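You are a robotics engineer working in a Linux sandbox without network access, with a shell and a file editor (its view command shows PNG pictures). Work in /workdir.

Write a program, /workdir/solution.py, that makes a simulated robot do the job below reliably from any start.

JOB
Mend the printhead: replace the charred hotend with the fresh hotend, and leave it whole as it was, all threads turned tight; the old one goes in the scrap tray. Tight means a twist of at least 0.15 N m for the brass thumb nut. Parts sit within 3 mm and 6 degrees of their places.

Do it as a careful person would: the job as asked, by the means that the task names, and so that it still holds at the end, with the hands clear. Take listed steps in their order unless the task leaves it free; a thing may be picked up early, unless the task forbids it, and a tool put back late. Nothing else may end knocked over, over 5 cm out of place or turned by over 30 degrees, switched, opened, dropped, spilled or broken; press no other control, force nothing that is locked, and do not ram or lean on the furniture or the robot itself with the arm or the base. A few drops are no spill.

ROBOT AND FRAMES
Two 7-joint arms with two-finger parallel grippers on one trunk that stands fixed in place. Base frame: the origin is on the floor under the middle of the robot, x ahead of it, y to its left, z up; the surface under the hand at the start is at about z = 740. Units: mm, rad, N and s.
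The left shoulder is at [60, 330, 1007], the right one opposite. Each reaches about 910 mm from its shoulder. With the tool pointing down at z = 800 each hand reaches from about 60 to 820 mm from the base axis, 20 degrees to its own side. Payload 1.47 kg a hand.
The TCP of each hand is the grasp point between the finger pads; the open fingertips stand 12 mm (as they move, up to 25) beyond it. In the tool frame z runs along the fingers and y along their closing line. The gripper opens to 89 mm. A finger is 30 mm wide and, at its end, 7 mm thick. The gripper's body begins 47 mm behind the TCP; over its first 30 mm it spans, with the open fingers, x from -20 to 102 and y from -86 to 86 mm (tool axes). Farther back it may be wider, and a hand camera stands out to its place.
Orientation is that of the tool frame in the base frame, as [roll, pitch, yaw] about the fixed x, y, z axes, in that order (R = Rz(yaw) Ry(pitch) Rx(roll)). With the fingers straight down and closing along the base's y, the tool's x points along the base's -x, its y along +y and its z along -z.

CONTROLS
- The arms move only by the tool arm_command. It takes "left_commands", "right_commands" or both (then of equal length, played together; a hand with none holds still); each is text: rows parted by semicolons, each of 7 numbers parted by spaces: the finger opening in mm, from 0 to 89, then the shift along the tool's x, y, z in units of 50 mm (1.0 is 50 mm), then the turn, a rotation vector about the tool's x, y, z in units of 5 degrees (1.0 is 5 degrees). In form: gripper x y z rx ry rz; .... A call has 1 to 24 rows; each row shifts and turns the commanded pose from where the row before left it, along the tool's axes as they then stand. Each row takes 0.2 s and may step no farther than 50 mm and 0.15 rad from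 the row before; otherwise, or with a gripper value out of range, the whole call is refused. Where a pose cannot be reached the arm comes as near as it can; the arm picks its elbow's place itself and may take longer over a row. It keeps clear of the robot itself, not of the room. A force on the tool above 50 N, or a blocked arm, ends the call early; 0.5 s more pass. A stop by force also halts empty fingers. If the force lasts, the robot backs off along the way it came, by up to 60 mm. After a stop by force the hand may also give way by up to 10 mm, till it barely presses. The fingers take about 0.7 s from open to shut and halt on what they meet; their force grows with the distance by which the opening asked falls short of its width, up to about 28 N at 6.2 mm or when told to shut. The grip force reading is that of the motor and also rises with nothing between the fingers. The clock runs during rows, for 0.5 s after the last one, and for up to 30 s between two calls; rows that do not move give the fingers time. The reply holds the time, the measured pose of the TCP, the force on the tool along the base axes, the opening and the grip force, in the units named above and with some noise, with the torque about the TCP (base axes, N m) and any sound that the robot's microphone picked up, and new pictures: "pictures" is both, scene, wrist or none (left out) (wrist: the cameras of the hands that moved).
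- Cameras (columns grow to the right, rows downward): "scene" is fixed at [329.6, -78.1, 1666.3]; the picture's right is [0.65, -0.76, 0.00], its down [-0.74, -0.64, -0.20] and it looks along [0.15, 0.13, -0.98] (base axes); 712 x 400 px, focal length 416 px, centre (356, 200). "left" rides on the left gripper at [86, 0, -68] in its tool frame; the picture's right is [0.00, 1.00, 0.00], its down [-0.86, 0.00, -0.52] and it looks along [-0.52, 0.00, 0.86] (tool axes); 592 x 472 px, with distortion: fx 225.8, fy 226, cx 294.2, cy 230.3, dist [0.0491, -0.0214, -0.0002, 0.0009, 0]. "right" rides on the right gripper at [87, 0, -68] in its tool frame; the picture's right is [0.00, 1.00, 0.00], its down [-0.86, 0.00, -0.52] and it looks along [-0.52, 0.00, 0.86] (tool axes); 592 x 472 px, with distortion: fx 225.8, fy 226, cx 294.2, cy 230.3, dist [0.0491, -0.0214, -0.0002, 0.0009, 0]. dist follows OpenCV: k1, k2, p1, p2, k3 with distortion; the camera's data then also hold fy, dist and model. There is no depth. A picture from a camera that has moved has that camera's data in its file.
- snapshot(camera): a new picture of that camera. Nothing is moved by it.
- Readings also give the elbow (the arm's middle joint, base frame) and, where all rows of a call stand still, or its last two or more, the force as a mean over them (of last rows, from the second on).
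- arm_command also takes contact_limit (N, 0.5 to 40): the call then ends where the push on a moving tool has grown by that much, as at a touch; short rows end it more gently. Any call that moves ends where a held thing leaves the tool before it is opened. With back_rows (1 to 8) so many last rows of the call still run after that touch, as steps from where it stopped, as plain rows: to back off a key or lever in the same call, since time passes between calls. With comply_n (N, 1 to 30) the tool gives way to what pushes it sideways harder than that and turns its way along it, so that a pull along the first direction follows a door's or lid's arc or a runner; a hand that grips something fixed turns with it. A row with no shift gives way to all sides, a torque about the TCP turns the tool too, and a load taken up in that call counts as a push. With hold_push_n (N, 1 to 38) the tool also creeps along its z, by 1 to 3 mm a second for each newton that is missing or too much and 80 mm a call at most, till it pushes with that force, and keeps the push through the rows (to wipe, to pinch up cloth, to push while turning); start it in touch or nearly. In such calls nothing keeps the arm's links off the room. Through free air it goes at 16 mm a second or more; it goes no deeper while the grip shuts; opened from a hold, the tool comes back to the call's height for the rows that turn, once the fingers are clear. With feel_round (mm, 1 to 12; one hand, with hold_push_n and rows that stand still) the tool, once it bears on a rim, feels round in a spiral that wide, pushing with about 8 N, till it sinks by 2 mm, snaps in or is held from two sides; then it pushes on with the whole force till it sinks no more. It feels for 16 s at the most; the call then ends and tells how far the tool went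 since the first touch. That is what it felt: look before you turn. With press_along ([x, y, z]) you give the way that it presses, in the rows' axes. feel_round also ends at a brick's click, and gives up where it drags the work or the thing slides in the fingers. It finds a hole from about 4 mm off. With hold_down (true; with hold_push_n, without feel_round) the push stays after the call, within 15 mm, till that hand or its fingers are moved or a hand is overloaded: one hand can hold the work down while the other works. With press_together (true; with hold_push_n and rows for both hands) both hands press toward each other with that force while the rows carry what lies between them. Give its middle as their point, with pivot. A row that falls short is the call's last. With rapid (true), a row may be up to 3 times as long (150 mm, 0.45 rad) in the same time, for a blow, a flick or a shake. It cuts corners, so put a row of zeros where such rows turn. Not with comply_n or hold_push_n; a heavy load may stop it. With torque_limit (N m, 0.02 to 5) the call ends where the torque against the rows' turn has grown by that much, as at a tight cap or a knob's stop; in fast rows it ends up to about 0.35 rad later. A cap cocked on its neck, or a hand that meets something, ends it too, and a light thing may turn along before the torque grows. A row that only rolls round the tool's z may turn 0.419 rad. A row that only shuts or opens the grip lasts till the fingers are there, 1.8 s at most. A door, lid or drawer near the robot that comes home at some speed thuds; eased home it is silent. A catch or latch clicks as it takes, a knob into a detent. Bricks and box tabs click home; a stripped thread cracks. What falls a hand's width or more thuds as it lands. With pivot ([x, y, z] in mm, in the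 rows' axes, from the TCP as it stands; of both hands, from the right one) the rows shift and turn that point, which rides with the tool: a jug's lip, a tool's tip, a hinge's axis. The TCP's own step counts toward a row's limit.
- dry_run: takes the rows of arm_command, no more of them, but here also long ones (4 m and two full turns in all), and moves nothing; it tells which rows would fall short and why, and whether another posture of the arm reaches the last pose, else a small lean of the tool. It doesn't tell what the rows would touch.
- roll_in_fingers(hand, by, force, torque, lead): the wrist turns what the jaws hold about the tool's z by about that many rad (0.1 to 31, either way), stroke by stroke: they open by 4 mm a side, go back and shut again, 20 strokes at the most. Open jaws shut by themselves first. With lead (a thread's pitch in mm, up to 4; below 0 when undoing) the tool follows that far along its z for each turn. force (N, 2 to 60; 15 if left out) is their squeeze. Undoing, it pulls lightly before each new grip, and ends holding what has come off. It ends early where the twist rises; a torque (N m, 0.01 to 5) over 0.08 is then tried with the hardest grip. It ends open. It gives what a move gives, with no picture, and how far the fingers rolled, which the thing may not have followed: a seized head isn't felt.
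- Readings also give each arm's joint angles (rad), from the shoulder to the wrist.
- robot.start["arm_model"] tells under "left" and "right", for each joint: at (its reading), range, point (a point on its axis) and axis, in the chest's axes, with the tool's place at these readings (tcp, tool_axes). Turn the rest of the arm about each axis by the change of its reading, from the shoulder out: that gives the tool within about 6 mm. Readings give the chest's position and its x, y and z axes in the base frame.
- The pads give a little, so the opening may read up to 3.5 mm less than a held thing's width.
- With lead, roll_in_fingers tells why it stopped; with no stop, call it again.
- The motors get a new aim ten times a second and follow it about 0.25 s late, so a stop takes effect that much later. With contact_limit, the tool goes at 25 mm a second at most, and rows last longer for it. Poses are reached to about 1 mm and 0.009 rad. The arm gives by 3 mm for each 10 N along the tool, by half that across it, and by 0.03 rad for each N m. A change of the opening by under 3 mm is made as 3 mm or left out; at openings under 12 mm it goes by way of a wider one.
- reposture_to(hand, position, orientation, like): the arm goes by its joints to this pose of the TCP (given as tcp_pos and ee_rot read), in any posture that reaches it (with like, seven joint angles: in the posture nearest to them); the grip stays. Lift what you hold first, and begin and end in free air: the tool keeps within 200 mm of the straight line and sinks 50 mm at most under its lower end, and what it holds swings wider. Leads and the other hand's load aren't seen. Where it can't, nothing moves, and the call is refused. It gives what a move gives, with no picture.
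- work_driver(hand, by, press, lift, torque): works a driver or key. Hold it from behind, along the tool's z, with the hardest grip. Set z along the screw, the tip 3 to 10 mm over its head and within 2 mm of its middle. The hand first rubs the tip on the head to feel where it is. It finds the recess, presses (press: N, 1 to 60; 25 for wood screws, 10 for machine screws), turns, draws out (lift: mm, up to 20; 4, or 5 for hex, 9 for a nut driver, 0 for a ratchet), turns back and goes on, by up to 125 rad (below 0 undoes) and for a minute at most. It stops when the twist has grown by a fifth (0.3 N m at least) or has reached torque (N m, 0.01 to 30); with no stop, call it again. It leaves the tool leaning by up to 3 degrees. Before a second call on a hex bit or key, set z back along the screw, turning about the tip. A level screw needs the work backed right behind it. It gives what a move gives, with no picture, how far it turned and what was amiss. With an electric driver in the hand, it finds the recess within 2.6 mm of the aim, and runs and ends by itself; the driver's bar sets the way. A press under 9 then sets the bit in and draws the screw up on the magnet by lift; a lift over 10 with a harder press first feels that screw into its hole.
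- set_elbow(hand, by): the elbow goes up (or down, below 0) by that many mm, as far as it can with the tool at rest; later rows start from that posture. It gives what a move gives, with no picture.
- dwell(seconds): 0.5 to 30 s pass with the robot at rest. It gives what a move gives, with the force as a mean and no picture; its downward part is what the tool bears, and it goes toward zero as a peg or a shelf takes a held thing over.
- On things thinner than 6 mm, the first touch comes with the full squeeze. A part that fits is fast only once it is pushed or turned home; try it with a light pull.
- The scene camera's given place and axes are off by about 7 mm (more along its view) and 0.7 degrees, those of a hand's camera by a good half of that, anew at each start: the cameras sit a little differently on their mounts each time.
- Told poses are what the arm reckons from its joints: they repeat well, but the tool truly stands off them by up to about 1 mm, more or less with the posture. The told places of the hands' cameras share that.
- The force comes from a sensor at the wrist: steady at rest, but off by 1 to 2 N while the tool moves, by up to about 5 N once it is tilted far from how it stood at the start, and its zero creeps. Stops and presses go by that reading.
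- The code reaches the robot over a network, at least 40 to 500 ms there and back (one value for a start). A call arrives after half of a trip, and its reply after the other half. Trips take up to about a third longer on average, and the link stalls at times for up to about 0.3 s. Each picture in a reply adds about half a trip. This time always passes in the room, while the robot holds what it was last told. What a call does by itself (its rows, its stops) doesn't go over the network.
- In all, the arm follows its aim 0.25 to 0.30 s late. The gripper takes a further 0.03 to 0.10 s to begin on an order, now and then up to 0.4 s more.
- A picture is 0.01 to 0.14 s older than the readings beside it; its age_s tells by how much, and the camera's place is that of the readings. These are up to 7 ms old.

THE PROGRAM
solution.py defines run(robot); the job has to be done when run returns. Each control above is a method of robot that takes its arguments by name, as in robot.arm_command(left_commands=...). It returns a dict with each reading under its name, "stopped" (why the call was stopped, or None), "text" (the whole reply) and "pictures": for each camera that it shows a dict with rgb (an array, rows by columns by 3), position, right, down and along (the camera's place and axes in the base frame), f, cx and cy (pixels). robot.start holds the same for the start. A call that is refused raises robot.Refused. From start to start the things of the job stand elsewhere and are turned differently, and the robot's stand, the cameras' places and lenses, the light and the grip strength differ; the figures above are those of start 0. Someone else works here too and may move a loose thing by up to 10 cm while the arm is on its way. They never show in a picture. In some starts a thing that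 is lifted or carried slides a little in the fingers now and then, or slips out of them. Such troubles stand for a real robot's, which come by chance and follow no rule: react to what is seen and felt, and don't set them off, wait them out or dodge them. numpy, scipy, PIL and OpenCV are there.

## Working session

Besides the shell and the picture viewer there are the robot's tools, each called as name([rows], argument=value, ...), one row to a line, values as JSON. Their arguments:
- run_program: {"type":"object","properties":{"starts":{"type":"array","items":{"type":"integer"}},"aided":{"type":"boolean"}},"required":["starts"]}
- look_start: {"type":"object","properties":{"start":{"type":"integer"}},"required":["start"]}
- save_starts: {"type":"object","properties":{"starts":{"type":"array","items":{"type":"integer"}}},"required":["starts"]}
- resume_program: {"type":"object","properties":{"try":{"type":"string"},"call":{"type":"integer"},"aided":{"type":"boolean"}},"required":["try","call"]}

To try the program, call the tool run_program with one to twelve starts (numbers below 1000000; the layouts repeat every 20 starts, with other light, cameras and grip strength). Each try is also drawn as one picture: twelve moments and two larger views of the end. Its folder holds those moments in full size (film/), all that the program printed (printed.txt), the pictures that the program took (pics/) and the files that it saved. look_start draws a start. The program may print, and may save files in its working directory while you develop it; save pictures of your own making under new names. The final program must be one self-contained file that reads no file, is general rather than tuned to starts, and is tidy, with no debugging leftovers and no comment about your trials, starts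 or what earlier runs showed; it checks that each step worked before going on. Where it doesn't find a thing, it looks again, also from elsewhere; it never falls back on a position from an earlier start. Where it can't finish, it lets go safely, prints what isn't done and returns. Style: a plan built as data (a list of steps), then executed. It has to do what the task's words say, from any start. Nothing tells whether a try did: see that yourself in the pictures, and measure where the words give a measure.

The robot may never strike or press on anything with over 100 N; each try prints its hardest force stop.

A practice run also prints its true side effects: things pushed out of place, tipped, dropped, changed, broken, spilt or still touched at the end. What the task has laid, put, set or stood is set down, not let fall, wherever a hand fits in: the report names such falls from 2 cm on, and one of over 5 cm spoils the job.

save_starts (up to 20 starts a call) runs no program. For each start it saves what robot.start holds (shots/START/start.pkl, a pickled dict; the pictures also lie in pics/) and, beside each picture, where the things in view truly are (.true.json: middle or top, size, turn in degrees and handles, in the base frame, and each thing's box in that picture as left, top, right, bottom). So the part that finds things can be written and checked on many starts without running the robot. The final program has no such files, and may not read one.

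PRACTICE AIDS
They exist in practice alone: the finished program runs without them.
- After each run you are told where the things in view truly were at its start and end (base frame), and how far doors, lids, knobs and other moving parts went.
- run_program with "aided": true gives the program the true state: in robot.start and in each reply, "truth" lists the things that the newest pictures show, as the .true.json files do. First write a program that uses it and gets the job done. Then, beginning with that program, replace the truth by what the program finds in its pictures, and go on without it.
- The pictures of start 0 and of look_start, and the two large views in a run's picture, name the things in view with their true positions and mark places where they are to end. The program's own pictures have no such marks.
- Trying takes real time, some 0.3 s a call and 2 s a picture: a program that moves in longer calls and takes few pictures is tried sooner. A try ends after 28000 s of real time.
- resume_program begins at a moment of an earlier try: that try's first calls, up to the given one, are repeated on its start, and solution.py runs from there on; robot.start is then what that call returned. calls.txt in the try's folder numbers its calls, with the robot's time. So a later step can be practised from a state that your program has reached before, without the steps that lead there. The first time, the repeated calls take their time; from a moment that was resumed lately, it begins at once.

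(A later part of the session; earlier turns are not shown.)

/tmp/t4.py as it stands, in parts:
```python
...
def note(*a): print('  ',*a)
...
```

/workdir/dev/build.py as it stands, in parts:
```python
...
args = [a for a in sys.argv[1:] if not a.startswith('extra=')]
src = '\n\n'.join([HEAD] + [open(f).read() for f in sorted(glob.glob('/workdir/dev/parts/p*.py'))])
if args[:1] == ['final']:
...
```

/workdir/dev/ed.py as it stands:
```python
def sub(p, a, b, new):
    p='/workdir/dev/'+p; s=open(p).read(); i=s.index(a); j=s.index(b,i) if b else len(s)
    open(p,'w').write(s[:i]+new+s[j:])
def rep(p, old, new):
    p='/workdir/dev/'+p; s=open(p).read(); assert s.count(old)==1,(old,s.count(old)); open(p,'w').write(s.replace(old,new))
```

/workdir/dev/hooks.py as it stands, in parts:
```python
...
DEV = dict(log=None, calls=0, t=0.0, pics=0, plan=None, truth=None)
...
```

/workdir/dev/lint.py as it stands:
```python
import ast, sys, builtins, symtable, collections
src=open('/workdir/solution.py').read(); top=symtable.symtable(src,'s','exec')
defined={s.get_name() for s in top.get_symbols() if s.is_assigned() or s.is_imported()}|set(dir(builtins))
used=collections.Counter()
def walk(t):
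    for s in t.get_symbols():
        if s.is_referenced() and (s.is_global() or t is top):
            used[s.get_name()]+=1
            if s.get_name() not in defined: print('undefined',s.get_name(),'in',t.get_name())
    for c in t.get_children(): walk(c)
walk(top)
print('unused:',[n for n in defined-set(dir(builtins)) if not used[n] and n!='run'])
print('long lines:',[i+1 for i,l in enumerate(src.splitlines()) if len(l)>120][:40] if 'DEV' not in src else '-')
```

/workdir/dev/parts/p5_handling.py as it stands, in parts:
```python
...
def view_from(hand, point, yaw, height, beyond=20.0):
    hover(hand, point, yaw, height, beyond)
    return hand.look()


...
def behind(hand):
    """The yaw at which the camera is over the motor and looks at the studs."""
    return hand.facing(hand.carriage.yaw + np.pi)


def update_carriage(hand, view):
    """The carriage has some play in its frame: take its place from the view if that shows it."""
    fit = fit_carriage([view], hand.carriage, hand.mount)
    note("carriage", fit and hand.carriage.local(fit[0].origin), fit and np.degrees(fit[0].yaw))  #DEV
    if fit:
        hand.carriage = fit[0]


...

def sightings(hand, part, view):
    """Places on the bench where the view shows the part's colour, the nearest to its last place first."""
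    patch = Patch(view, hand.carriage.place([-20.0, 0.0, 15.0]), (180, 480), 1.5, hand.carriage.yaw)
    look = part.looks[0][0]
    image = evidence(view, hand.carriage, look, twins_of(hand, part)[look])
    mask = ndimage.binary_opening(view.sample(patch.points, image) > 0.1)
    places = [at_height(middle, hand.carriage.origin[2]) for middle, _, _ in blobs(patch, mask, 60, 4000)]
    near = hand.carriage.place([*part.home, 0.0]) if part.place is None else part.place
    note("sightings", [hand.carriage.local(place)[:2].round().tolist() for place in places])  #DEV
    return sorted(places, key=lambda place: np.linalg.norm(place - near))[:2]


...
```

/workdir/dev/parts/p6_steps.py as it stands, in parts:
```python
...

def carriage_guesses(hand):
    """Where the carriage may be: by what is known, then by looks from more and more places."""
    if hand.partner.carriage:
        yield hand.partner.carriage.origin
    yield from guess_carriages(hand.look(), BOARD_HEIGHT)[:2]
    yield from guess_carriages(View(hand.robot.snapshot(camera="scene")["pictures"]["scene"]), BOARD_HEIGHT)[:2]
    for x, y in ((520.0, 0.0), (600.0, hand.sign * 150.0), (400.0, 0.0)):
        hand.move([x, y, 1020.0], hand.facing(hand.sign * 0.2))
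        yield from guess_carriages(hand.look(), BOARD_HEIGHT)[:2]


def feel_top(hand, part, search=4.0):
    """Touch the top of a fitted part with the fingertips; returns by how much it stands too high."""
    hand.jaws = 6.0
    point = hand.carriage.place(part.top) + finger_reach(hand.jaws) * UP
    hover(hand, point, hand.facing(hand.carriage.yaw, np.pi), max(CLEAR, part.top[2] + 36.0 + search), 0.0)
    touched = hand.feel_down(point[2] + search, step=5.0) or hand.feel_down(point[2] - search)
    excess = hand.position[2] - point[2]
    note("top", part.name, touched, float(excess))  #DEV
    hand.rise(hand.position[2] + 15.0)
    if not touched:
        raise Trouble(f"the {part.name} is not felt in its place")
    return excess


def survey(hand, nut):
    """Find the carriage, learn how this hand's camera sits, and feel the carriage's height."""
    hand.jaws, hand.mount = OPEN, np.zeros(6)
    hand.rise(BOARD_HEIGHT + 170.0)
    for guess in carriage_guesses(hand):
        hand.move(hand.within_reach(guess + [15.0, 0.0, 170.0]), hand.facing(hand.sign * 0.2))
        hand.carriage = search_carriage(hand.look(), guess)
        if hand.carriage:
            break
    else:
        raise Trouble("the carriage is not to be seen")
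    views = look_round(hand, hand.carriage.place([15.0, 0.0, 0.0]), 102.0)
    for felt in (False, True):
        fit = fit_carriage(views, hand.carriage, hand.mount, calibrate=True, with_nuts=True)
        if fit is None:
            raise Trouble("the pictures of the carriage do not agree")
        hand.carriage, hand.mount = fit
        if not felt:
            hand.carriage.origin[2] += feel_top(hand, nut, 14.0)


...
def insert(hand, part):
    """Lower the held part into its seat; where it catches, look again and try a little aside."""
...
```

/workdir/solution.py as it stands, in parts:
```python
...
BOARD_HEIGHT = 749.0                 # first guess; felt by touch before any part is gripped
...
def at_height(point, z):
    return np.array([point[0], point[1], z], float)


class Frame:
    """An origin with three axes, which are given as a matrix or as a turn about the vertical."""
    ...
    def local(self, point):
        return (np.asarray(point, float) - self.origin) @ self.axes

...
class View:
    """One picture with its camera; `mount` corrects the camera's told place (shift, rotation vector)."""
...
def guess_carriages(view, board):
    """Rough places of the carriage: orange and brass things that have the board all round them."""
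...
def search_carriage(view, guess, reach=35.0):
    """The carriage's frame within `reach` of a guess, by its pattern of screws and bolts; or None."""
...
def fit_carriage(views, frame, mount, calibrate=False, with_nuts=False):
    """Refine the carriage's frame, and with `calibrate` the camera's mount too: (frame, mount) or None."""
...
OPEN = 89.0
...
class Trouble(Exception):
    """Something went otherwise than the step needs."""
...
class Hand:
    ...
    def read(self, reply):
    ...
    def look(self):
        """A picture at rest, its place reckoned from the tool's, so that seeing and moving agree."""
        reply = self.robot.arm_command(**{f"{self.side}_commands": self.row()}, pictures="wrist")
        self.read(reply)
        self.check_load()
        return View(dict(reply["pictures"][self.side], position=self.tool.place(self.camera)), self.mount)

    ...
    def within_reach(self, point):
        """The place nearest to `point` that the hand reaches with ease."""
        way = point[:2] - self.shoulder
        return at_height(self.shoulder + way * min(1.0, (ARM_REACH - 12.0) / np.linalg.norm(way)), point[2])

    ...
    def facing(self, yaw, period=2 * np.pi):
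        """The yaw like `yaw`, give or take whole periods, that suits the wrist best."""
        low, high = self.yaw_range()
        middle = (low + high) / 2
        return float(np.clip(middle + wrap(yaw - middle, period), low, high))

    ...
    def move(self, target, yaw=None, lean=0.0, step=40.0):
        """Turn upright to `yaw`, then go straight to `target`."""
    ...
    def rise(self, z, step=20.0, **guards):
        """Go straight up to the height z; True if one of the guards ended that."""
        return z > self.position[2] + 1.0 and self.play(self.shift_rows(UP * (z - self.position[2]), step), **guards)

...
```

```bash
cd /workdir/dev; cat > /tmp/e31.py <<'EOF'
import sys; sys.path.insert(0,'/workdir/dev')
from ed import rep, sub
sub('parts/p6_steps.py','def carriage_guesses(hand):','def feel_top(','')
rep('parts/p6_steps.py','''    hand.rise(BOARD_HEIGHT + 170.0)
    for guess in carriage_guesses(hand):
        hand.move(hand.within_reach(guess + [15.0, 0.0, 170.0]), hand.facing(hand.sign * 0.2))
        hand.carriage = search_carriage(hand.look(), guess)
        if hand.carriage:
            break
    else:
        raise Trouble("the carriage is not to be seen")
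''','''    hand.carriage = seek_carriage(hand)
''')
sub('parts/p5_handling.py','def update_carriage(hand, view):','def sightings(','''def carriage_guesses(hand):
    """Where the carriage may be: by what is known, then by looks from more and more places."""
    if hand.partner.carriage:
        yield hand.partner.carriage.origin
    yield from guess_carriages(hand.look(), BOARD_HEIGHT)[:2]
    yield from guess_carriages(View(hand.robot.snapshot(camera="scene")["pictures"]["scene"]), BOARD_HEIGHT)[:2]
    for x, y in ((520.0, 0.0), (600.0, hand.sign * 150.0), (400.0, 0.0)):
        hand.move([x, y, 1020.0], hand.facing(hand.sign * 0.2))
        yield from guess_carriages(hand.look(), BOARD_HEIGHT)[:2]


def seek_carriage(hand):
    """The carriage's rough frame, wherever it stands."""
    hand.rise(BOARD_HEIGHT + 170.0)
    for guess in carriage_guesses(hand):
        hand.move(hand.within_reach(guess + [15.0, 0.0, 170.0]), hand.facing(hand.sign * 0.2))
        frame = search_carriage(hand.look(), guess)
        note("seek", guess, frame and frame.origin)  #DEV
        if frame:
            return frame
    raise Trouble("the carriage is not to be seen")


def update_carriage(hand, view):
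    """The carriage has some play in its frame: take its place from the view; False if that does not show it."""
    fit = fit_carriage([view], hand.carriage, hand.mount)
    note("carriage", fit and hand.carriage.local(fit[0].origin), fit and np.degrees(fit[0].yaw))  #DEV
    if fit:
        hand.carriage = fit[0]
    return bool(fit)


def look_at_carriage(hand):
    """Take the carriage's place anew.  Where it does not show, look from another side, and then seek it."""
    hand.jaws = OPEN
    for sought in (False, True):
        if sought:
            frame = seek_carriage(hand)
            hand.carriage = Frame(at_height(frame.origin, hand.carriage.origin[2]), frame.yaw)
        for turn in (0.0, 0.8):
            if update_carriage(hand, view_from(hand, hand.carriage.origin, hand.facing(behind(hand) + turn), 105.0)):
                return
    raise Trouble("the carriage does not stand as it did")


''')
EOF
python3 /tmp/e31.py; python3 build.py final; python3 lint.py; cat > /tmp/x4.py <<'EOF'
_dev_step = dev_step
def dev_step(step):
    _dev_step(step)
    if DEV['index'] in (6, 12, 17):
        off = np.r_[DEV['rng'].uniform(-70, 70, 2), 0.0]; turn = float(DEV['rng'].uniform(-0.2, 0.2))
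        for h in (step.hand, step.hand.partner):
            h.carriage = Frame(h.carriage.origin + off, h.carriage.yaw + turn)
        note('BELIEF SHIFTED', off, turn)
EOF
python3 build.py extra=/tmp/x4.py
```

```text
1620 lines
unused: []
long lines: []
1748 lines
```

run_program(starts=[117,106,109,103,115], aided=true)

```text
start 117: the program ran to its end; ended at 1035 s after 491 calls; force stops 0; side effects: none; picture: runs/028_start117/film.png
truly, at the start (base frame, mm): fresh hotend middle [438.0, -207.0, 760.0], turned -166.0 degrees; hotend clamp middle [540.0, -80.0, 783.0], turned -90.0 degrees; brass thumb nut middle [540.0, -53.0, 797.0], turned -90.0 degrees; brass thumb nut middle [540.0, -107.0, 797.0], turned -90.0 degrees; charred hotend middle [516.0, -80.0, 776.0], turned -90.0 degrees; scrap top [540.0, 110.0, 753.0], turned -90.0 degrees; printhead carriage middle [540.0, -80.0, 776.0], turned -90.0 degrees; printhead service board middle [540.0, -80.0, 752.0], turned -90.0 degrees; scrap tray middle [540.0, 110.0, 761.0], turned -90.0 degrees; printhead leaflet middle [805.0, -80.0, 873.0], turned -90.0 degrees
truly, at the end (base frame, mm): fresh hotend middle [517.0, -80.0, 776.0], turned -90.0 degrees; hotend clamp middle [541.0, -80.0, 783.0], turned -90.0 degrees; brass thumb nut middle [541.0, -54.0, 797.0], turned -179.0 degrees; brass thumb nut middle [540.0, -108.0, 797.0], turned 117.0 degrees; charred hotend middle [542.0, 107.0, 764.0], turned -90.0 degrees; scrap top [540.0, 110.0, 753.0], turned -90.0 degrees; scrap tray middle [540.0, 110.0, 761.0], turned -90.0 degrees; printhead carriage middle [541.0, -81.0, 776.0], turned -90.0 degrees; printhead service board middle [540.0, -80.0, 752.0],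 turned -90.0 degrees
The printhead is mended.

start 106: the program ran to its end; ended at 1037 s after 601 calls; force stops 0; side effects: none; picture: runs/028_start106/film.png
truly, at the start (base frame, mm): fresh hotend middle [567.0, -163.0, 760.0], turned -171.0 degrees; hotend clamp middle [640.0, 20.0, 783.0], turned -90.0 degrees; brass thumb nut middle [640.0, 47.0, 797.0], turned -90.0 degrees; brass thumb nut middle [640.0, -7.0, 797.0], turned -90.0 degrees; charred hotend middle [616.0, 20.0, 776.0], turned -90.0 degrees; scrap top [640.0, 210.0, 753.0], turned -90.0 degrees; scrap tray middle [640.0, 210.0, 761.0], turned -90.0 degrees; printhead carriage middle [640.0, 20.0, 776.0], turned -90.0 degrees; printhead service board middle [640.0, 20.0, 752.0], turned -90.0 degrees
truly, at the end (base frame, mm): fresh hotend middle [616.0, 20.0, 776.0], turned -90.0 degrees; hotend clamp middle [640.0, 19.0, 783.0], turned -90.0 degrees; brass thumb nut middle [640.0, 46.0, 797.0], turned 162.0 degrees; brass thumb nut middle [640.0, -8.0, 797.0], turned 21.0 degrees; charred hotend middle [642.0, 210.0, 764.0], turned -90.0 degrees; scrap top [640.0, 210.0, 753.0], turned -90.0 degrees; scrap tray middle [640.0, 210.0, 761.0], turned -90.0 degrees
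screw the right thumb nut on tight: the right thumb nut does not go into its place
The printhead is mended.

start 109: the program ran to its end; ended at 1056 s after 542 calls; force stops 0; side effects: none; picture: runs/028_start109/film.png
truly, at the start (base frame, mm): fresh hotend middle [451.0, -47.0, 760.0], turned -156.0 degrees; hotend clamp middle [490.0, 70.0, 783.0], turned -90.0 degrees; brass thumb nut middle [490.0, 97.0, 797.0], turned -90.0 degrees; brass thumb nut middle [490.0, 43.0, 797.0], turned -90.0 degrees; charred hotend middle [466.0, 70.0, 776.0], turned -90.0 degrees; scrap top [490.0, 260.0, 753.0], turned -90.0 degrees; printhead carriage middle [490.0, 70.0, 776.0], turned -90.0 degrees; printhead service board middle [490.0, 70.0, 752.0], turned -90.0 degrees; scrap tray middle [490.0, 260.0, 761.0], turned -90.0 degrees; printhead leaflet middle [755.0, 70.0, 873.0], turned -90.0 degrees
truly, at the end (base frame, mm): fresh hotend middle [466.0, 70.0, 776.0], turned -90.0 degrees; hotend clamp middle [490.0, 69.0, 783.0], turned -90.0 degrees; brass thumb nut middle [490.0, 97.0, 797.0], turned 164.0 degrees; brass thumb nut middle [490.0, 43.0, 797.0], turned -51.0 degrees; charred hotend middle [491.0, 259.0, 764.0], turned -90.0 degrees; scrap top [490.0, 260.0, 753.0], turned -90.0 degrees; scrap tray middle [490.0, 260.0, 761.0], turned -90.0 degrees; printhead carriage middle [490.0, 70.0, 776.0], turned -90.0 degrees; printhead service board middle [490.0, 70.0, 752.0], turned -90.0 degrees
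take off the right thumb nut: the right thumb nut is stuck
The printhead is mended.

start 103: the program ran to its end; ended at 1086 s after 543 calls; force stops 0; side effects: none; picture: runs/028_start103/film.png
truly, at the start (base frame, mm): fresh hotend middle [441.0, -250.0, 760.0], turned 134.0 degrees; hotend clamp middle [490.0, -80.0, 783.0], turned -90.0 degrees; brass thumb nut middle [490.0, -53.0, 797.0], turned -90.0 degrees; brass thumb nut middle [490.0, -107.0, 797.0], turned -90.0 degrees; charred hotend middle [466.0, -80.0, 776.0], turned -90.0 degrees; scrap top [490.0, 110.0, 753.0], turned -90.0 degrees; scrap tray middle [490.0, 110.0, 761.0], turned -90.0 degrees; printhead carriage middle [490.0, -80.0, 776.0], turned -90.0 degrees; printhead service board middle [490.0, -80.0, 752.0], turned -90.0 degrees
truly, at the end (base frame, mm): fresh hotend middle [466.0, -80.0, 776.0], turned -90.0 degrees; hotend clamp middle [490.0, -80.0, 783.0], turned -90.0 degrees; brass thumb nut middle [490.0, -53.0, 797.0], turned 172.0 degrees; brass thumb nut middle [490.0, -107.0, 797.0], turned 113.0 degrees; charred hotend middle [493.0, 110.0, 764.0], turned -90.0 degrees; scrap top [490.0, 110.0, 753.0], turned -90.0 degrees; scrap tray middle [490.0, 110.0, 761.0], turned -90.0 degrees; printhead carriage middle [490.0, -80.0, 776.0], turned -90.0 degrees; printhead service board middle [490.0, -80.0, 752.0], turned -90.0 degrees
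screw the left thumb nut on tight: the fingers did not get the left thumb nut
The printhead is mended.

start 115: the program ran to its end; ended at 889 s after 502 calls; force stops 0; side effects: none; picture: runs/028_start115/film.png
truly, at the start (base frame, mm): fresh hotend middle [558.0, -160.0, 760.0], turned 22.0 degrees; hotend clamp middle [590.0, 70.0, 783.0], turned -90.0 degrees; brass thumb nut middle [590.0, 97.0, 797.0], turned -90.0 degrees; brass thumb nut middle [590.0, 43.0, 797.0], turned -90.0 degrees; charred hotend middle [566.0, 70.0, 776.0], turned -90.0 degrees; scrap top [590.0, 260.0, 753.0], turned -90.0 degrees; scrap tray middle [590.0, 260.0, 761.0], turned -90.0 degrees; printhead carriage middle [590.0, 70.0, 776.0], turned -90.0 degrees; printhead service board middle [590.0, 70.0, 752.0], turned -90.0 degrees
truly, at the end (base frame, mm): fresh hotend middle [566.0, 70.0, 776.0], turned -90.0 degrees; hotend clamp middle [591.0, 70.0, 783.0], turned -91.0 degrees; brass thumb nut middle [590.0, 97.0, 797.0], turned 88.0 degrees; brass thumb nut middle [590.0, 43.0, 797.0], turned 111.0 degrees; charred hotend middle [592.0, 260.0, 764.0], turned -90.0 degrees; scrap top [590.0, 260.0, 753.0], turned -90.0 degrees; scrap tray middle [590.0, 260.0, 761.0], turned -90.0 degrees; printhead carriage middle [590.0, 70.0, 776.0], turned -90.0 degrees; printhead service board middle [590.0, 70.0, 752.0], turned -90.0 degrees
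The printhead is mended.
```

```bash
cd /workdir; for s in 117 106 109 103 115; do echo == $s; grep -E '^# (BELIEF|seek|carriage|TROUBLE|STEP (6|7|12|13|17|18) )' runs/028_start$s/log.txt | awk '/STEP (6|12|17) /{p=1;n=0} /STEP (7|13|18) /{p=0} p&&n++<11' | cut -c1-120; done 2>&1 | grep -v 'carriage None' | head -90; echo; awk '/STEP 17/{p=1} p' runs/028_start106/log.txt | grep -E '^# (held|insert|LOCATED|TROUBLE|twist|top|carriage)' | cut -c1-170; echo; grep -B14 -A3 'is stuck' runs/028_start109/log.txt | cut -c1-170
```

```text
== 117
# STEP 6 take off the right thumb nut after call 42 t 92.9
# BELIEF SHIFTED [28.92 61.44  0.  ] -0.013
# seek [568.84 -19.07 749.96] None
# seek [541.9  -82.06 749.  ] [540.15 -80.31 749.  ]
# carriage [ 0.13 -0.49  0.  ] 0.117
# STEP 12 seat the fresh hotend after call 208 t 442.4
# BELIEF SHIFTED [ 33.63 -30.36   0.  ] -0.104
# seek [ 574.25 -111.33  749.96] [540.5  -80.58 749.96]
# carriage [-0.16 -0.24  0.  ] 0.042
# carriage [0.08 0.35 0.  ] 0.061
# STEP 17 screw the right thumb nut on tight after call 390 t 825.3
# BELIEF SHIFTED [ -9.3  -10.63   0.  ] -0.043
# seek [531.29 -91.72 749.96] [540.04 -79.97 749.96]
# carriage [ 0.13 -0.57  0.  ] -0.18
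# carriage [ 0.32 -0.11  0.  ] -0.182
== 106
# STEP 6 take off the right thumb nut after call 40 t 74.9
# BELIEF SHIFTED [-13.14  65.91   0.  ] -0.07
# seek [626.52  85.29 750.36] None
# seek [639.49  19.55 749.  ] [639.24  19.3  749.  ]
# carriage [-0.04  0.48  0.  ] 0.091
# STEP 12 seat the fresh hotend after call 206 t 384.3
# BELIEF SHIFTED [41.58 41.94  0.  ] -0.035
# seek [680.92  61.35 750.36] None
# seek [632.4  22.6 749. ] [639.15  19.35 749.  ]
# carriage [-0.32  0.44  0.  ] 0.016
# carriage [0.09 0.07 0.  ] 0.147
# STEP 17 screw the right thumb nut on tight after call 391 t 709.6
# BELIEF SHIFTED [  3.96 -18.36   0.  ] 0.2
# seek [643.05   0.99 750.36] [638.8   19.74 750.36]
# carriage [-0.01  0.5   0.  ] 0.159
# carriage [-0.04 -0.61  0.  ] 0.189
# carriage [ 0.37 -0.08  0.  ] 0.115
# carriage [-0.15  0.22  0.  ] 0.086
# carriage [-0.15 -0.18  0.  ] 0.074
# carriage [0.07 0.18 0.  ] 0.076
== 109
# STEP 6 take off the right thumb nut after call 42 t 87.9
# BELIEF SHIFTED [ 59.28 -23.78   0.  ] 0.16
# seek [549.48  45.95 749.96] None
# seek [491.43  69.1  749.  ] [490.61  69.35 749.  ]
# carriage [-0.45  0.6   0.  ] 0.056
# TROUBLE the right thumb nut is stuck
# STEP 12 seat the fresh hotend after call 237 t 470.5
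# BELIEF SHIFTED [-18.03 -42.24   0.  ] 0.051
# seek [472.51  27.16 749.96] None
# seek [482.24  67.27 749.  ] [490.97  69.98 749.  ]
# carriage [-1.   -0.22  0.  ] 0.375
# carriage [-0.09  0.16  0.  ] 0.453
# STEP 17 screw the right thumb nut on tight after call 424 t 834.6
# BELIEF SHIFTED [22.   44.49  0.  ] 0.031
# seek [512.5  113.92 749.96] None
# seek [490.7   77.14 749.  ] [490.45  69.39 749.  ]
# carriage [-0.39  0.17  0.  ] 0.192
# carriage [-0.31 -0.02  0.  ] 0.288
# carriage [ 0.19 -0.02  0.  ] 0.284
# carriage [ 0.17 -0.16  0.  ] 0.309
== 103
# STEP 6 take off the right thumb nut after call 40 t 87.2
# BELIEF SHIFTED [38.26 -7.81  0.  ] -0.183
# seek [528.24 -87.38 749.76] None
# seek [491.67 -79.83 749.  ] [490.33 -80.08 749.  ]
# carriage [-0.88  0.33  0.  ] 0.063
# STEP 12 seat the fresh hotend after call 206 t 415.4
# BELIEF SHIFTED [-18.57 -68.78   0.  ] 0.019
# seek [ 471.6  -148.19  749.76] None
# seek [481.22 -84.17 749.  ] [490.21 -79.92 749.  ]
# carriage [-0.22  0.6   0.  ] 0.019
# carriage [-0.27 -0.02  0.  ] 0.177
# STEP 17 screw the right thumb nut on tight after call 439 t 878.9
# BELIEF SHIFTED [40.63 41.58  0.  ] -0.188
# seek [530.48 -37.55 749.76] None
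# seek [490.63 -72.63 749.  ] [489.98 -79.38 749.  ]
# carriage [-0.79 -0.07  0.  ] 0.006
# carriage [ 0.11 -0.45  0.  ] 0.166
== 115
# STEP 6 take off the right thumb nut after call 42 t 72.2
# BELIEF SHIFTED [-44.85   2.14   0.  ] 0.192
# seek [545.31  72.14 749.96] None
# seek [590.    69.25 749.  ] [589.75  69.5  749.  ]
# carriage [0.07 0.3  0.  ] -0.227
# STEP 12 seat the fresh hotend after call 208 t 364.9
# BELIEF SHIFTED [-5.47 -3.36  0.  ] 0.024
# seek [584.89  66.87 749.96] [589.64  69.62 749.96]
# carriage [0.62 0.5  0.  ] -0.17
# carriage [-0.05 -0.63  0.  ] -0.065
# STEP 17 screw the right thumb nut on tight after call 389 t 686.0
# BELIEF SHIFTED [-63.68 -52.31   0.  ] -0.067
# seek [526.76  18.36 749.96] None

# carriage None None
# carriage None None
# carriage [-0.01  0.5   0.  ] 0.159
# LOCATED nut [  0.5  -84.54   7.82] az 146 tilt 5 rating 1.96 ('err', [-0.5, -0.3, 1.2], -56.0, 0)
# carriage [-0.04 -0.61  0.  ] 0.189
# held right thumb nut [-1.63  0.16  0.  ] 0.0
# insert right thumb nut (0.0, 0.0) True [-0.89  0.05  6.4 ]
# carriage [ 0.37 -0.08  0.  ] 0.115
# held right thumb nut [-1.57  0.15  0.  ] 0.0
# insert right thumb nut (0.7, 0.0) True [-0.42 -0.34  5.9 ]
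# carriage [-0.15  0.22  0.  ] 0.086
# held right thumb nut [-1.46 -0.01  0.  ] 0.0
# insert right thumb nut (-0.7, 0.0) True [0.   0.29 7.4 ]
# carriage [-0.15 -0.18  0.  ] 0.074
# held right thumb nut [-3.31  0.08  0.  ] 0.0
# insert right thumb nut (0.0, 0.0) True [-0.37  0.13 10.7 ]
# carriage [0.07 0.18 0.  ] 0.076
# held right thumb nut [-3.37  0.02  0.  ] 0.0
# insert right thumb nut (1.4, 0.0) True [-2.17 -0.18  5.9 ]
# carriage [0.05 0.34 0.  ] 0.083
# held right thumb nut [-3.65  0.06  0.  ] 0.0
# insert right thumb nut (-1.4, 0.0) True [ 1.33  0.06 10.7 ]
# carriage [-0.09 -0.42  0.  ] 0.107
# held right thumb nut [-3.2   0.01  0.  ] 0.0
# insert right thumb nut (0.0, 0.8) True [-1.24 -0.13  7.7 ]
# carriage [-0.02  0.07  0.  ] 0.079
# held right thumb nut [-3.29 -0.    0.  ] 0.0
# insert right thumb nut (0.0, -0.8) True [-1.04  0.19  9.4 ]
# carriage [-0.07 -0.24  0.  ] 0.096
# held right thumb nut [-3.2   0.26  0.  ] 0.0
# insert right thumb nut (2.1, 0.0) True [-2.01 -0.24  2.6 ]
# carriage [ 0.3  -0.55  0.  ] 0.269
# held right thumb nut [-3.56  0.13  0.  ] 0.0
# insert right thumb nut (0.0, 0.0) True [-0.94 -0.17  9.5 ]
# TROUBLE the right thumb nut does not go into its place
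# carriage [-0.03  0.33  0.  ] 0.211
# LOCATED nut [-93.84 -84.58   7.78] az 95 tilt 4 rating 1.965 ('err', [-1.5, -0.6, 1.1], -148.0, 0)
# carriage [-0.13 -0.45  0.  ] 0.284
# held right thumb nut [-1.47  0.13  0.  ] 0.0
# insert right thumb nut (0.0, 0.0) True [-0.59 -0.13  6.9 ]
# carriage [ 0.17 -0.12  0.  ] 0.179
# held right thumb nut [-1.31  0.2   0.  ] 0.0
# insert right thumb nut (0.7, 0.0) True [-1.39 -0.36  1.5 ]
# twist 0.24 14
# top right thumb nut True 0.1

82 172.5 r 15 g36 [489.8, 42.7, 822.5] y50.2 j2.68 F [-0.2, 0.0, -0.1] T 0.0 o 35.6
83 173.6 r 1 g36 [491.1, 43.3, 823.8] y50.5 j2.67 F [-0.2, -0.3, 0.1] T 0.01 o 35.6
84 174.9 r 1 g0 [490.8, 43.2, 823.7] y50.5 j2.67 F [-0.7, 0.0, 0.2] T 0.0 o 24.7
85 178.6 r 14 g0 [490.6, 43.1, 824.4] y17.2 j-2.58 F [-0.5, -0.4, 2.4] T -0.01 o 24.7
86 182.8 r 15 g36 [490.5, 43.3, 823.6] y50.7 j2.67 F [0.0, -0.1, -0.1] T 0.01 o 35.9
87 183.9 r 1 g36 [490.4, 43.5, 824.4] y51.0 j2.66 F [-0.1, 0.1, 0.1] T 0.0 o 35.9
88 185.3 r 1 g0 [490.6, 43.3, 824.4] y50.9 j2.66 F [0.1, -0.1, 0.1] T -0.01 o 24.4
89 189.0 r 14 g0 [490.6, 43.1, 824.9] y17.4 j-2.59 F [-0.2, 0.3, 2.3] T 0.0 o 24.4
90 190.3 r 2 g0 [490.3, 42.7, 827.1] y17.1 j-2.59 F [0.4, 0.5, -0.4] T -0.01 o 24.4
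91 192.3 r 5 g0 [489.8, 42.5, 826.7] y-90.2 j-0.84 F [-1.5, -2.1, -2.0] T 0.02 o 24.4
92 194.0 r 3 g0 [489.6, 43.0, 828.0] y-90.0 j-0.85 F [-1.3, 0.3, -3.5] T 0.01 o 24.4 contact_limit=8.0 TOUCH
93 195.1 r 1 g0 [490.5, 42.5, 826.8] y-90.1 j-0.84 F [-3.0, -2.1, -0.2] T 0.01 o 24.4 contact_limit=12.0
94 196.4 r 1 g35 [490.7, 42.5, 827.0] y-90.0 j-0.84 F [-0.1, -0.1, 0.1] T 0.0 o 35.6
95 197.7 r 2 g35 [490.2, 42.4, 862.2] y-90.1 j-0.84 F [-0.1, -0.1, 0.0] T 0.0 o 35.6
# TROUBLE the right thumb nut is stuck
96 198.9 r 1 g35 [490.2, 42.5, 862.0] y-90.0 j-0.84 F [-0.1, 0.1, 0.0] T 0.0 o 35.6
97 202.3 r 12 g35 [400.0, -359.5, 1020.3] y-90.1 j-1.50 F [-0.1, 0.1, 0.0] T -0.01 o 35.6
# 98 reposture [0.033, -0.466, -0.098, 2.328, -0.045, 1.281, -1.613]
```

```bash
cd /workdir/dev; python3 build.py final; python3 lint.py; grep -nE 'DEV|note\(|dev_|[^_]open\(|truth|pickle' /workdir/solution.py; cp /workdir/solution.py /workdir/dev/final_029.py
```

```text
1620 lines
unused: []
long lines: []
```

run_program(starts=[201,205,210,211,213,214,216,218,237,246,263,280])

```text
start 201: the program ran to its end; ended at 933 s after 497 calls; force stops 0; side effects: none; picture: runs/029_start201/film.png
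truly, at the start (base frame, mm): fresh hotend middle [443.0, -117.0, 760.0], turned -15.0 degrees; hotend clamp middle [490.0, 20.0, 783.0], turned -90.0 degrees; brass thumb nut middle [490.0, 47.0, 797.0], turned -90.0 degrees; brass thumb nut middle [490.0, -7.0, 797.0], turned -90.0 degrees; charred hotend middle [466.0, 20.0, 776.0], turned -90.0 degrees; scrap top [490.0, 210.0, 753.0], turned -90.0 degrees; scrap tray middle [490.0, 210.0, 761.0], turned -90.0 degrees; printhead carriage middle [490.0, 20.0, 776.0], turned -90.0 degrees; printhead service board middle [490.0, 20.0, 752.0], turned -90.0 degrees; printhead leaflet middle [799.0, 33.0, 873.0], turned -92.0 degrees
truly, at the end (base frame, mm): fresh hotend middle [467.0, 20.0, 776.0], turned -90.0 degrees; hotend clamp middle [490.0, 20.0, 783.0], turned -90.0 degrees; brass thumb nut middle [490.0, 47.0, 797.0], turned 164.0 degrees; brass thumb nut middle [490.0, -7.0, 797.0], turned 166.0 degrees; charred hotend middle [492.0, 210.0, 764.0], turned -89.0 degrees; scrap top [490.0, 210.0, 753.0], turned -90.0 degrees; scrap tray middle [490.0, 210.0, 761.0], turned -90.0 degrees; printhead carriage middle [490.0, 20.0, 776.0], turned -90.0 degrees; printhead service board middle [490.0, 20.0, 752.0], turned -90.0 degrees
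The printhead is mended.

start 205: the program ran to its end; ended at 866 s after 497 calls; force stops 0; side effects: none; picture: runs/029_start205/film.png
truly, at the start (base frame, mm): fresh hotend middle [470.0, -183.0, 760.0], turned -179.0 degrees; hotend clamp middle [490.0, 20.0, 783.0], turned -90.0 degrees; brass thumb nut middle [490.0, 47.0, 797.0], turned -90.0 degrees; brass thumb nut middle [490.0, -7.0, 797.0], turned -90.0 degrees; charred hotend middle [466.0, 20.0, 776.0], turned -90.0 degrees; scrap top [490.0, 210.0, 753.0], turned -90.0 degrees; scrap tray middle [490.0, 210.0, 761.0], turned -90.0 degrees; printhead carriage middle [490.0, 20.0, 776.0], turned -90.0 degrees; printhead service board middle [490.0, 20.0, 752.0], turned -90.0 degrees; printhead leaflet middle [755.0, 20.0, 873.0], turned -90.0 degrees
truly, at the end (base frame, mm): fresh hotend middle [467.0, 20.0, 776.0], turned -90.0 degrees; hotend clamp middle [490.0, 19.0, 783.0], turned -90.0 degrees; brass thumb nut middle [490.0, 47.0, 797.0], turned 90.0 degrees; brass thumb nut middle [490.0, -7.0, 797.0], turned 92.0 degrees; charred hotend middle [491.0, 209.0, 764.0], turned -90.0 degrees; scrap top [490.0, 210.0, 753.0], turned -90.0 degrees; scrap tray middle [490.0, 210.0, 761.0], turned -90.0 degrees; printhead carriage middle [490.0, 20.0, 776.0], turned -90.0 degrees; printhead service board middle [490.0, 20.0, 752.0], turned -90.0 degrees
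seat the fresh hotend: the fingers do not get round the fresh hotend
The printhead is mended.

start 210: the program ran to its end; ended at 920 s after 457 calls; force stops 0; side effects: none; picture: runs/029_start210/film.png
truly, at the start (base frame, mm): fresh hotend middle [485.0, -173.0, 760.0], turned -99.0 degrees; hotend clamp middle [440.0, 70.0, 783.0], turned -90.0 degrees; brass thumb nut middle [440.0, 97.0, 797.0], turned -90.0 degrees; brass thumb nut middle [440.0, 43.0, 797.0], turned -90.0 degrees; charred hotend middle [416.0, 70.0, 776.0], turned -90.0 degrees; scrap top [440.0, 260.0, 753.0], turned -90.0 degrees; scrap tray middle [440.0, 260.0, 761.0], turned -90.0 degrees; printhead carriage middle [440.0, 70.0, 776.0], turned -90.0 degrees; printhead service board middle [440.0, 70.0, 752.0], turned -90.0 degrees; printhead leaflet middle [705.0, 70.0, 873.0], turned -90.0 degrees
truly, at the end (base frame, mm): fresh hotend middle [416.0, 70.0, 776.0], turned -90.0 degrees; hotend clamp middle [440.0, 70.0, 783.0], turned -89.0 degrees; brass thumb nut middle [440.0, 97.0, 797.0], turned 55.0 degrees; brass thumb nut middle [440.0, 43.0, 797.0], turned 95.0 degrees; charred hotend middle [441.0, 260.0, 764.0], turned -90.0 degrees; scrap top [440.0, 260.0, 753.0], turned -90.0 degrees; scrap tray middle [440.0, 260.0, 761.0], turned -90.0 degrees; printhead carriage middle [440.0, 70.0, 776.0], turned -90.0 degrees; printhead service board middle [440.0, 70.0, 752.0], turned -90.0 degrees
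The printhead is mended.

start 211: the program ran to its end; ended at 944 s after 537 calls; force stops 0; side effects: none; picture: runs/029_start211/film.png
truly, at the start (base frame, mm): fresh hotend middle [400.0, -151.0, 760.0], turned 80.0 degrees; hotend clamp middle [490.0, -30.0, 783.0], turned -90.0 degrees; brass thumb nut middle [490.0, -3.0, 797.0], turned -90.0 degrees; brass thumb nut middle [490.0, -57.0, 797.0], turned -90.0 degrees; charred hotend middle [466.0, -30.0, 776.0], turned -90.0 degrees; scrap top [490.0, 160.0, 753.0], turned -90.0 degrees; scrap tray middle [490.0, 160.0, 761.0], turned -90.0 degrees; printhead carriage middle [490.0, -30.0, 776.0], turned -90.0 degrees; printhead service board middle [490.0, -30.0, 752.0], turned -90.0 degrees
truly, at the end (base frame, mm): fresh hotend middle [465.0, -30.0, 776.0], turned -90.0 degrees; hotend clamp middle [490.0, -31.0, 783.0], turned -90.0 degrees; brass thumb nut middle [490.0, -3.0, 797.0], turned 152.0 degrees; brass thumb nut middle [490.0, -57.0, 797.0], turned 23.0 degrees; charred hotend middle [492.0, 158.0, 764.0], turned -90.0 degrees; scrap top [490.0, 160.0, 753.0], turned -90.0 degrees; scrap tray middle [490.0, 160.0, 761.0], turned -90.0 degrees; printhead carriage middle [490.0, -30.0, 776.0], turned -90.0 degrees; printhead service board middle [490.0, -30.0, 752.0], turned -90.0 degrees
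take off the left thumb nut: the left thumb nut slipped out of the fingers
screw the right thumb nut on tight: the right thumb nut slipped out of the fingers
The printhead is mended.

start 213: the program ran to its end; ended at 786 s after 471 calls; force stops 0; side effects: none; picture: runs/029_start213/film.png
truly, at the start (base frame, mm): fresh hotend middle [470.0, -280.0, 760.0], turned -133.0 degrees; hotend clamp middle [490.0, -30.0, 783.0], turned -90.0 degrees; brass thumb nut middle [490.0, -3.0, 797.0], turned -90.0 degrees; brass thumb nut middle [490.0, -57.0, 797.0], turned -90.0 degrees; charred hotend middle [466.0, -30.0, 776.0], turned -90.0 degrees; scrap top [490.0, 160.0, 753.0], turned -90.0 degrees; scrap tray middle [490.0, 160.0, 761.0], turned -90.0 degrees; printhead carriage middle [490.0, -30.0, 776.0], turned -90.0 degrees; printhead service board middle [490.0, -30.0, 752.0], turned -90.0 degrees; printhead leaflet middle [755.0, -30.0, 873.0], turned -90.0 degrees
truly, at the end (base frame, mm): fresh hotend middle [466.0, -30.0, 776.0], turned -91.0 degrees; hotend clamp middle [490.0, -31.0, 783.0], turned -91.0 degrees; brass thumb nut middle [490.0, -3.0, 797.0], turned 147.0 degrees; brass thumb nut middle [490.0, -57.0, 797.0], turned 113.0 degrees; charred hotend middle [492.0, 159.0, 764.0], turned -91.0 degrees; scrap top [490.0, 160.0, 753.0], turned -90.0 degrees; scrap tray middle [490.0, 160.0, 761.0], turned -90.0 degrees; printhead carriage middle [490.0, -30.0, 776.0], turned -90.0 degrees; printhead service board middle [490.0, -30.0, 752.0], turned -90.0 degrees
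The printhead is mended.

start 214: the program ran to its end; ended at 981 s after 539 calls; force stops 0; side effects: none; picture: runs/029_start214/film.png
truly, at the start (base frame, mm): fresh hotend middle [596.0, -259.0, 760.0], turned 90.0 degrees; hotend clamp middle [640.0, -30.0, 783.0], turned -90.0 degrees; brass thumb nut middle [640.0, -3.0, 797.0], turned -90.0 degrees; brass thumb nut middle [640.0, -57.0, 797.0], turned -90.0 degrees; charred hotend middle [616.0, -30.0, 776.0], turned -90.0 degrees; scrap top [640.0, 160.0, 753.0], turned -90.0 degrees; printhead carriage middle [640.0, -30.0, 776.0], turned -90.0 degrees; scrap tray middle [640.0, 160.0, 761.0], turned -90.0 degrees; printhead service board middle [640.0, -30.0, 752.0], turned -90.0 degrees
truly, at the end (base frame, mm): fresh hotend middle [616.0, -30.0, 776.0], turned -90.0 degrees; hotend clamp middle [640.0, -29.0, 783.0], turned -91.0 degrees; brass thumb nut middle [640.0, -3.0, 797.0], turned 163.0 degrees; brass thumb nut middle [640.0, -57.0, 797.0], turned 112.0 degrees; charred hotend middle [643.0, 160.0, 764.0], turned -91.0 degrees; scrap top [640.0, 160.0, 753.0], turned -90.0 degrees; scrap tray middle [640.0, 160.0, 761.0], turned -90.0 degrees
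take off the right thumb nut: the right thumb nut slipped out of the fingers
seat the fresh hotend: the fresh hotend slipped out of the fingers
The printhead is mended.

start 216: the program ran to its end; ended at 971 s after 464 calls; force stops 0; side effects: none; picture: runs/029_start216/film.png
truly, at the start (base frame, mm): fresh hotend middle [589.0, -303.0, 760.0], turned -78.0 degrees; hotend clamp middle [590.0, -80.0, 783.0], turned -90.0 degrees; brass thumb nut middle [590.0, -53.0, 797.0], turned -90.0 degrees; brass thumb nut middle [590.0, -107.0, 797.0], turned -90.0 degrees; charred hotend middle [566.0, -80.0, 776.0], turned -90.0 degrees; scrap top [590.0, 110.0, 753.0], turned -90.0 degrees; scrap tray middle [590.0, 110.0, 761.0], turned -90.0 degrees; printhead carriage middle [590.0, -80.0, 776.0], turned -90.0 degrees; printhead service board middle [590.0, -80.0, 752.0], turned -90.0 degrees
truly, at the end (base frame, mm): fresh hotend middle [566.0, -80.0, 776.0], turned -90.0 degrees; hotend clamp middle [590.0, -80.0, 783.0], turned -90.0 degrees; brass thumb nut middle [590.0, -53.0, 797.0], turned 179.0 degrees; brass thumb nut middle [590.0, -107.0, 797.0], turned 119.0 degrees; charred hotend middle [592.0, 108.0, 764.0], turned -90.0 degrees; scrap top [590.0, 110.0, 753.0], turned -90.0 degrees; scrap tray middle [590.0, 110.0, 761.0], turned -90.0 degrees; printhead carriage middle [590.0, -80.0, 776.0], turned -90.0 degrees; printhead service board middle [590.0, -80.0, 752.0], turned -90.0 degrees
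The printhead is mended.

start 218: the program ran to its end; ended at 848 s after 464 calls; force stops 0; side effects: none; picture: runs/029_start218/film.png
truly, at the start (base frame, mm): fresh hotend middle [526.0, -171.0, 760.0], turned -86.0 degrees; hotend clamp middle [540.0, 70.0, 783.0], turned -90.0 degrees; brass thumb nut middle [540.0, 97.0, 797.0], turned -90.0 degrees; brass thumb nut middle [540.0, 43.0, 797.0], turned -90.0 degrees; charred hotend middle [516.0, 70.0, 776.0], turned -90.0 degrees; scrap top [540.0, 260.0, 753.0], turned -90.0 degrees; scrap tray middle [540.0, 260.0, 761.0], turned -90.0 degrees; printhead carriage middle [540.0, 70.0, 776.0], turned -90.0 degrees; printhead service board middle [540.0, 70.0, 752.0], turned -90.0 degrees
truly, at the end (base frame, mm): fresh hotend middle [517.0, 70.0, 776.0], turned -90.0 degrees; hotend clamp middle [541.0, 70.0, 783.0], turned -90.0 degrees; brass thumb nut middle [541.0, 97.0, 797.0], turned 162.0 degrees; brass thumb nut middle [540.0, 43.0, 797.0], turned 112.0 degrees; charred hotend middle [542.0, 259.0, 764.0], turned -90.0 degrees; scrap top [540.0, 260.0, 753.0], turned -90.0 degrees; scrap tray middle [540.0, 260.0, 761.0], turned -90.0 degrees; printhead carriage middle [541.0, 70.0, 776.0], turned -90.0 degrees; printhead service board middle [540.0, 70.0, 752.0], turned -90.0 degrees
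The printhead is mended.

start 237: the program ran to its end; ended at 981 s after 485 calls; force stops 0; side effects: none; picture: runs/029_start237/film.png
truly, at the start (base frame, mm): fresh hotend middle [438.0, -207.0, 760.0], turned -166.0 degrees; hotend clamp middle [540.0, -80.0, 783.0], turned -90.0 degrees; brass thumb nut middle [540.0, -53.0, 797.0], turned -90.0 degrees; brass thumb nut middle [540.0, -107.0, 797.0], turned -90.0 degrees; charred hotend middle [516.0, -80.0, 776.0], turned -90.0 degrees; scrap top [540.0, 110.0, 753.0], turned -90.0 degrees; scrap tray middle [540.0, 110.0, 761.0], turned -90.0 degrees; printhead carriage middle [540.0, -80.0, 776.0], turned -90.0 degrees; printhead service board middle [540.0, -80.0, 752.0], turned -90.0 degrees; printhead leaflet middle [805.0, -80.0, 873.0], turned -90.0 degrees
truly, at the end (base frame, mm): fresh hotend middle [517.0, -81.0, 776.0], turned 90.0 degrees; hotend clamp middle [541.0, -81.0, 783.0], turned -90.0 degrees; brass thumb nut middle [540.0, -54.0, 797.0], turned -179.0 degrees; brass thumb nut middle [540.0, -108.0, 797.0], turned 121.0 degrees; charred hotend middle [540.0, 110.0, 764.0], turned -90.0 degrees; scrap top [540.0, 110.0, 753.0], turned -90.0 degrees; scrap tray middle [540.0, 110.0, 761.0], turned -90.0 degrees; printhead carriage middle [540.0, -81.0, 776.0], turned -90.0 degrees; printhead service board middle [540.0, -80.0, 752.0], turned -90.0 degrees
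seat the fresh hotend: the fingers did not get the fresh hotend
The printhead is mended.

start 246: the program ran to its end; ended at 885 s after 482 calls; force stops 0; side effects: none; picture: runs/029_start246/film.png
truly, at the start (base frame, mm): fresh hotend middle [567.0, -163.0, 760.0], turned -171.0 degrees; hotend clamp middle [640.0, 20.0, 783.0], turned -90.0 degrees; brass thumb nut middle [640.0, 47.0, 797.0], turned -90.0 degrees; brass thumb nut middle [640.0, -7.0, 797.0], turned -90.0 degrees; charred hotend middle [616.0, 20.0, 776.0], turned -90.0 degrees; scrap top [640.0, 210.0, 753.0], turned -90.0 degrees; printhead carriage middle [640.0, 20.0, 776.0], turned -90.0 degrees; printhead service board middle [640.0, 20.0, 752.0], turned -90.0 degrees; scrap tray middle [640.0, 210.0, 761.0], turned -90.0 degrees
truly, at the end (base frame, mm): fresh hotend middle [616.0, 21.0, 776.0], turned -90.0 degrees; hotend clamp middle [640.0, 21.0, 783.0], turned -90.0 degrees; brass thumb nut middle [640.0, 47.0, 797.0], turned -71.0 degrees; brass thumb nut middle [640.0, -7.0, 797.0], turned 115.0 degrees; charred hotend middle [641.0, 212.0, 764.0], turned -90.0 degrees; scrap top [640.0, 210.0, 753.0], turned -90.0 degrees; scrap tray middle [640.0, 210.0, 761.0], turned -90.0 degrees
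take off the left thumb nut: the left thumb nut slipped out of the fingers
The printhead is mended.

start 263: the program ran to its end; ended at 865 s after 513 calls; force stops 0; side effects: none; picture: runs/029_start263/film.png
truly, at the start (base frame, mm): fresh hotend middle [441.0, -250.0, 760.0], turned 134.0 degrees; hotend clamp middle [490.0, -80.0, 783.0], turned -90.0 degrees; brass thumb nut middle [490.0, -53.0, 797.0], turned -90.0 degrees; brass thumb nut middle [490.0, -107.0, 797.0], turned -90.0 degrees; charred hotend middle [466.0, -80.0, 776.0], turned -90.0 degrees; scrap top [490.0, 110.0, 753.0], turned -90.0 degrees; scrap tray middle [490.0, 110.0, 761.0], turned -90.0 degrees; printhead carriage middle [490.0, -80.0, 776.0], turned -90.0 degrees; printhead service board middle [490.0, -80.0, 752.0], turned -90.0 degrees; printhead leaflet middle [793.0, -89.0, 873.0], turned -89.0 degrees
truly, at the end (base frame, mm): fresh hotend middle [466.0, -80.0, 776.0], turned -90.0 degrees; hotend clamp middle [490.0, -80.0, 783.0], turned -90.0 degrees; brass thumb nut middle [490.0, -53.0, 797.0], turned 146.0 degrees; brass thumb nut middle [490.0, -107.0, 797.0], turned 110.0 degrees; charred hotend middle [491.0, 109.0, 764.0], turned -91.0 degrees; scrap top [490.0, 110.0, 753.0], turned -90.0 degrees; scrap tray middle [490.0, 110.0, 761.0], turned -90.0 degrees; printhead carriage middle [490.0, -80.0, 776.0], turned -90.0 degrees; printhead service board middle [490.0, -80.0, 752.0], turned -90.0 degrees
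seat the fresh hotend: the fingers do not get round the fresh hotend
The printhead is mended.

start 280: the program ran to its end; ended at 785 s after 453 calls; force stops 0; side effects: none; picture: runs/029_start280/film.png
truly, at the start (base frame, mm): fresh hotend middle [492.0, -155.0, 760.0], turned -132.0 degrees; hotend clamp middle [540.0, 20.0, 783.0], turned -90.0 degrees; brass thumb nut middle [540.0, 47.0, 797.0], turned -90.0 degrees; brass thumb nut middle [540.0, -7.0, 797.0], turned -90.0 degrees; charred hotend middle [516.0, 20.0, 776.0], turned -90.0 degrees; scrap top [540.0, 210.0, 753.0], turned -90.0 degrees; scrap tray middle [540.0, 210.0, 761.0], turned -90.0 degrees; printhead carriage middle [540.0, 20.0, 776.0], turned -90.0 degrees; printhead service board middle [540.0, 20.0, 752.0], turned -90.0 degrees
truly, at the end (base frame, mm): fresh hotend middle [517.0, 20.0, 776.0], turned -90.0 degrees; hotend clamp middle [540.0, 19.0, 783.0], turned -90.0 degrees; brass thumb nut middle [540.0, 47.0, 797.0], turned 117.0 degrees; brass thumb nut middle [540.0, -7.0, 797.0], turned 119.0 degrees; charred hotend middle [542.0, 210.0, 764.0], turned -91.0 degrees; scrap top [540.0, 210.0, 753.0], turned -90.0 degrees; scrap tray middle [540.0, 210.0, 761.0], turned -90.0 degrees
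The printhead is mended.
```

```bash
cd /workdir; cmp solution.py runs/029_start237/solution.py && echo "solution.py is the file that ran"; ls runs/029_start237/pics | grep png | tail -4; python3 - <<'EOF'
import glob, json, cv2, numpy as np, re
g={}; exec(open('/workdir/solution.py').read(), g)
C={201:(490,20),205:(490,20),210:(440,70),211:(490,-30),213:(490,-30),214:(640,-30),216:(590,-80),218:(540,70),237:(540,-80),246:(640,20),263:(490,-80),280:(540,20)}
tiles=[]
for s,(x,y) in C.items():
    f=sorted(glob.glob(f'/workdir/runs/029_start{s}/pics/*_right.png'),key=lambda p:int(re.findall(r'/(\d+)_right',p)[0]))[-1]
    im=cv2.imread(f)
    t=cv2.resize(im[110:400,130:460],(330,290)); cv2.putText(t,str(s),(5,22),0,0.8,(0,255,255),2); tiles.append(t)
cv2.imwrite('/tmp/end029.png',np.vstack([np.hstack(tiles[i:i+4]) for i in (0,4,8)]))
EOF
```

```text
solution.py is the file that ran
449_right.png
451_right.png
453_right.png
463_right.png
```

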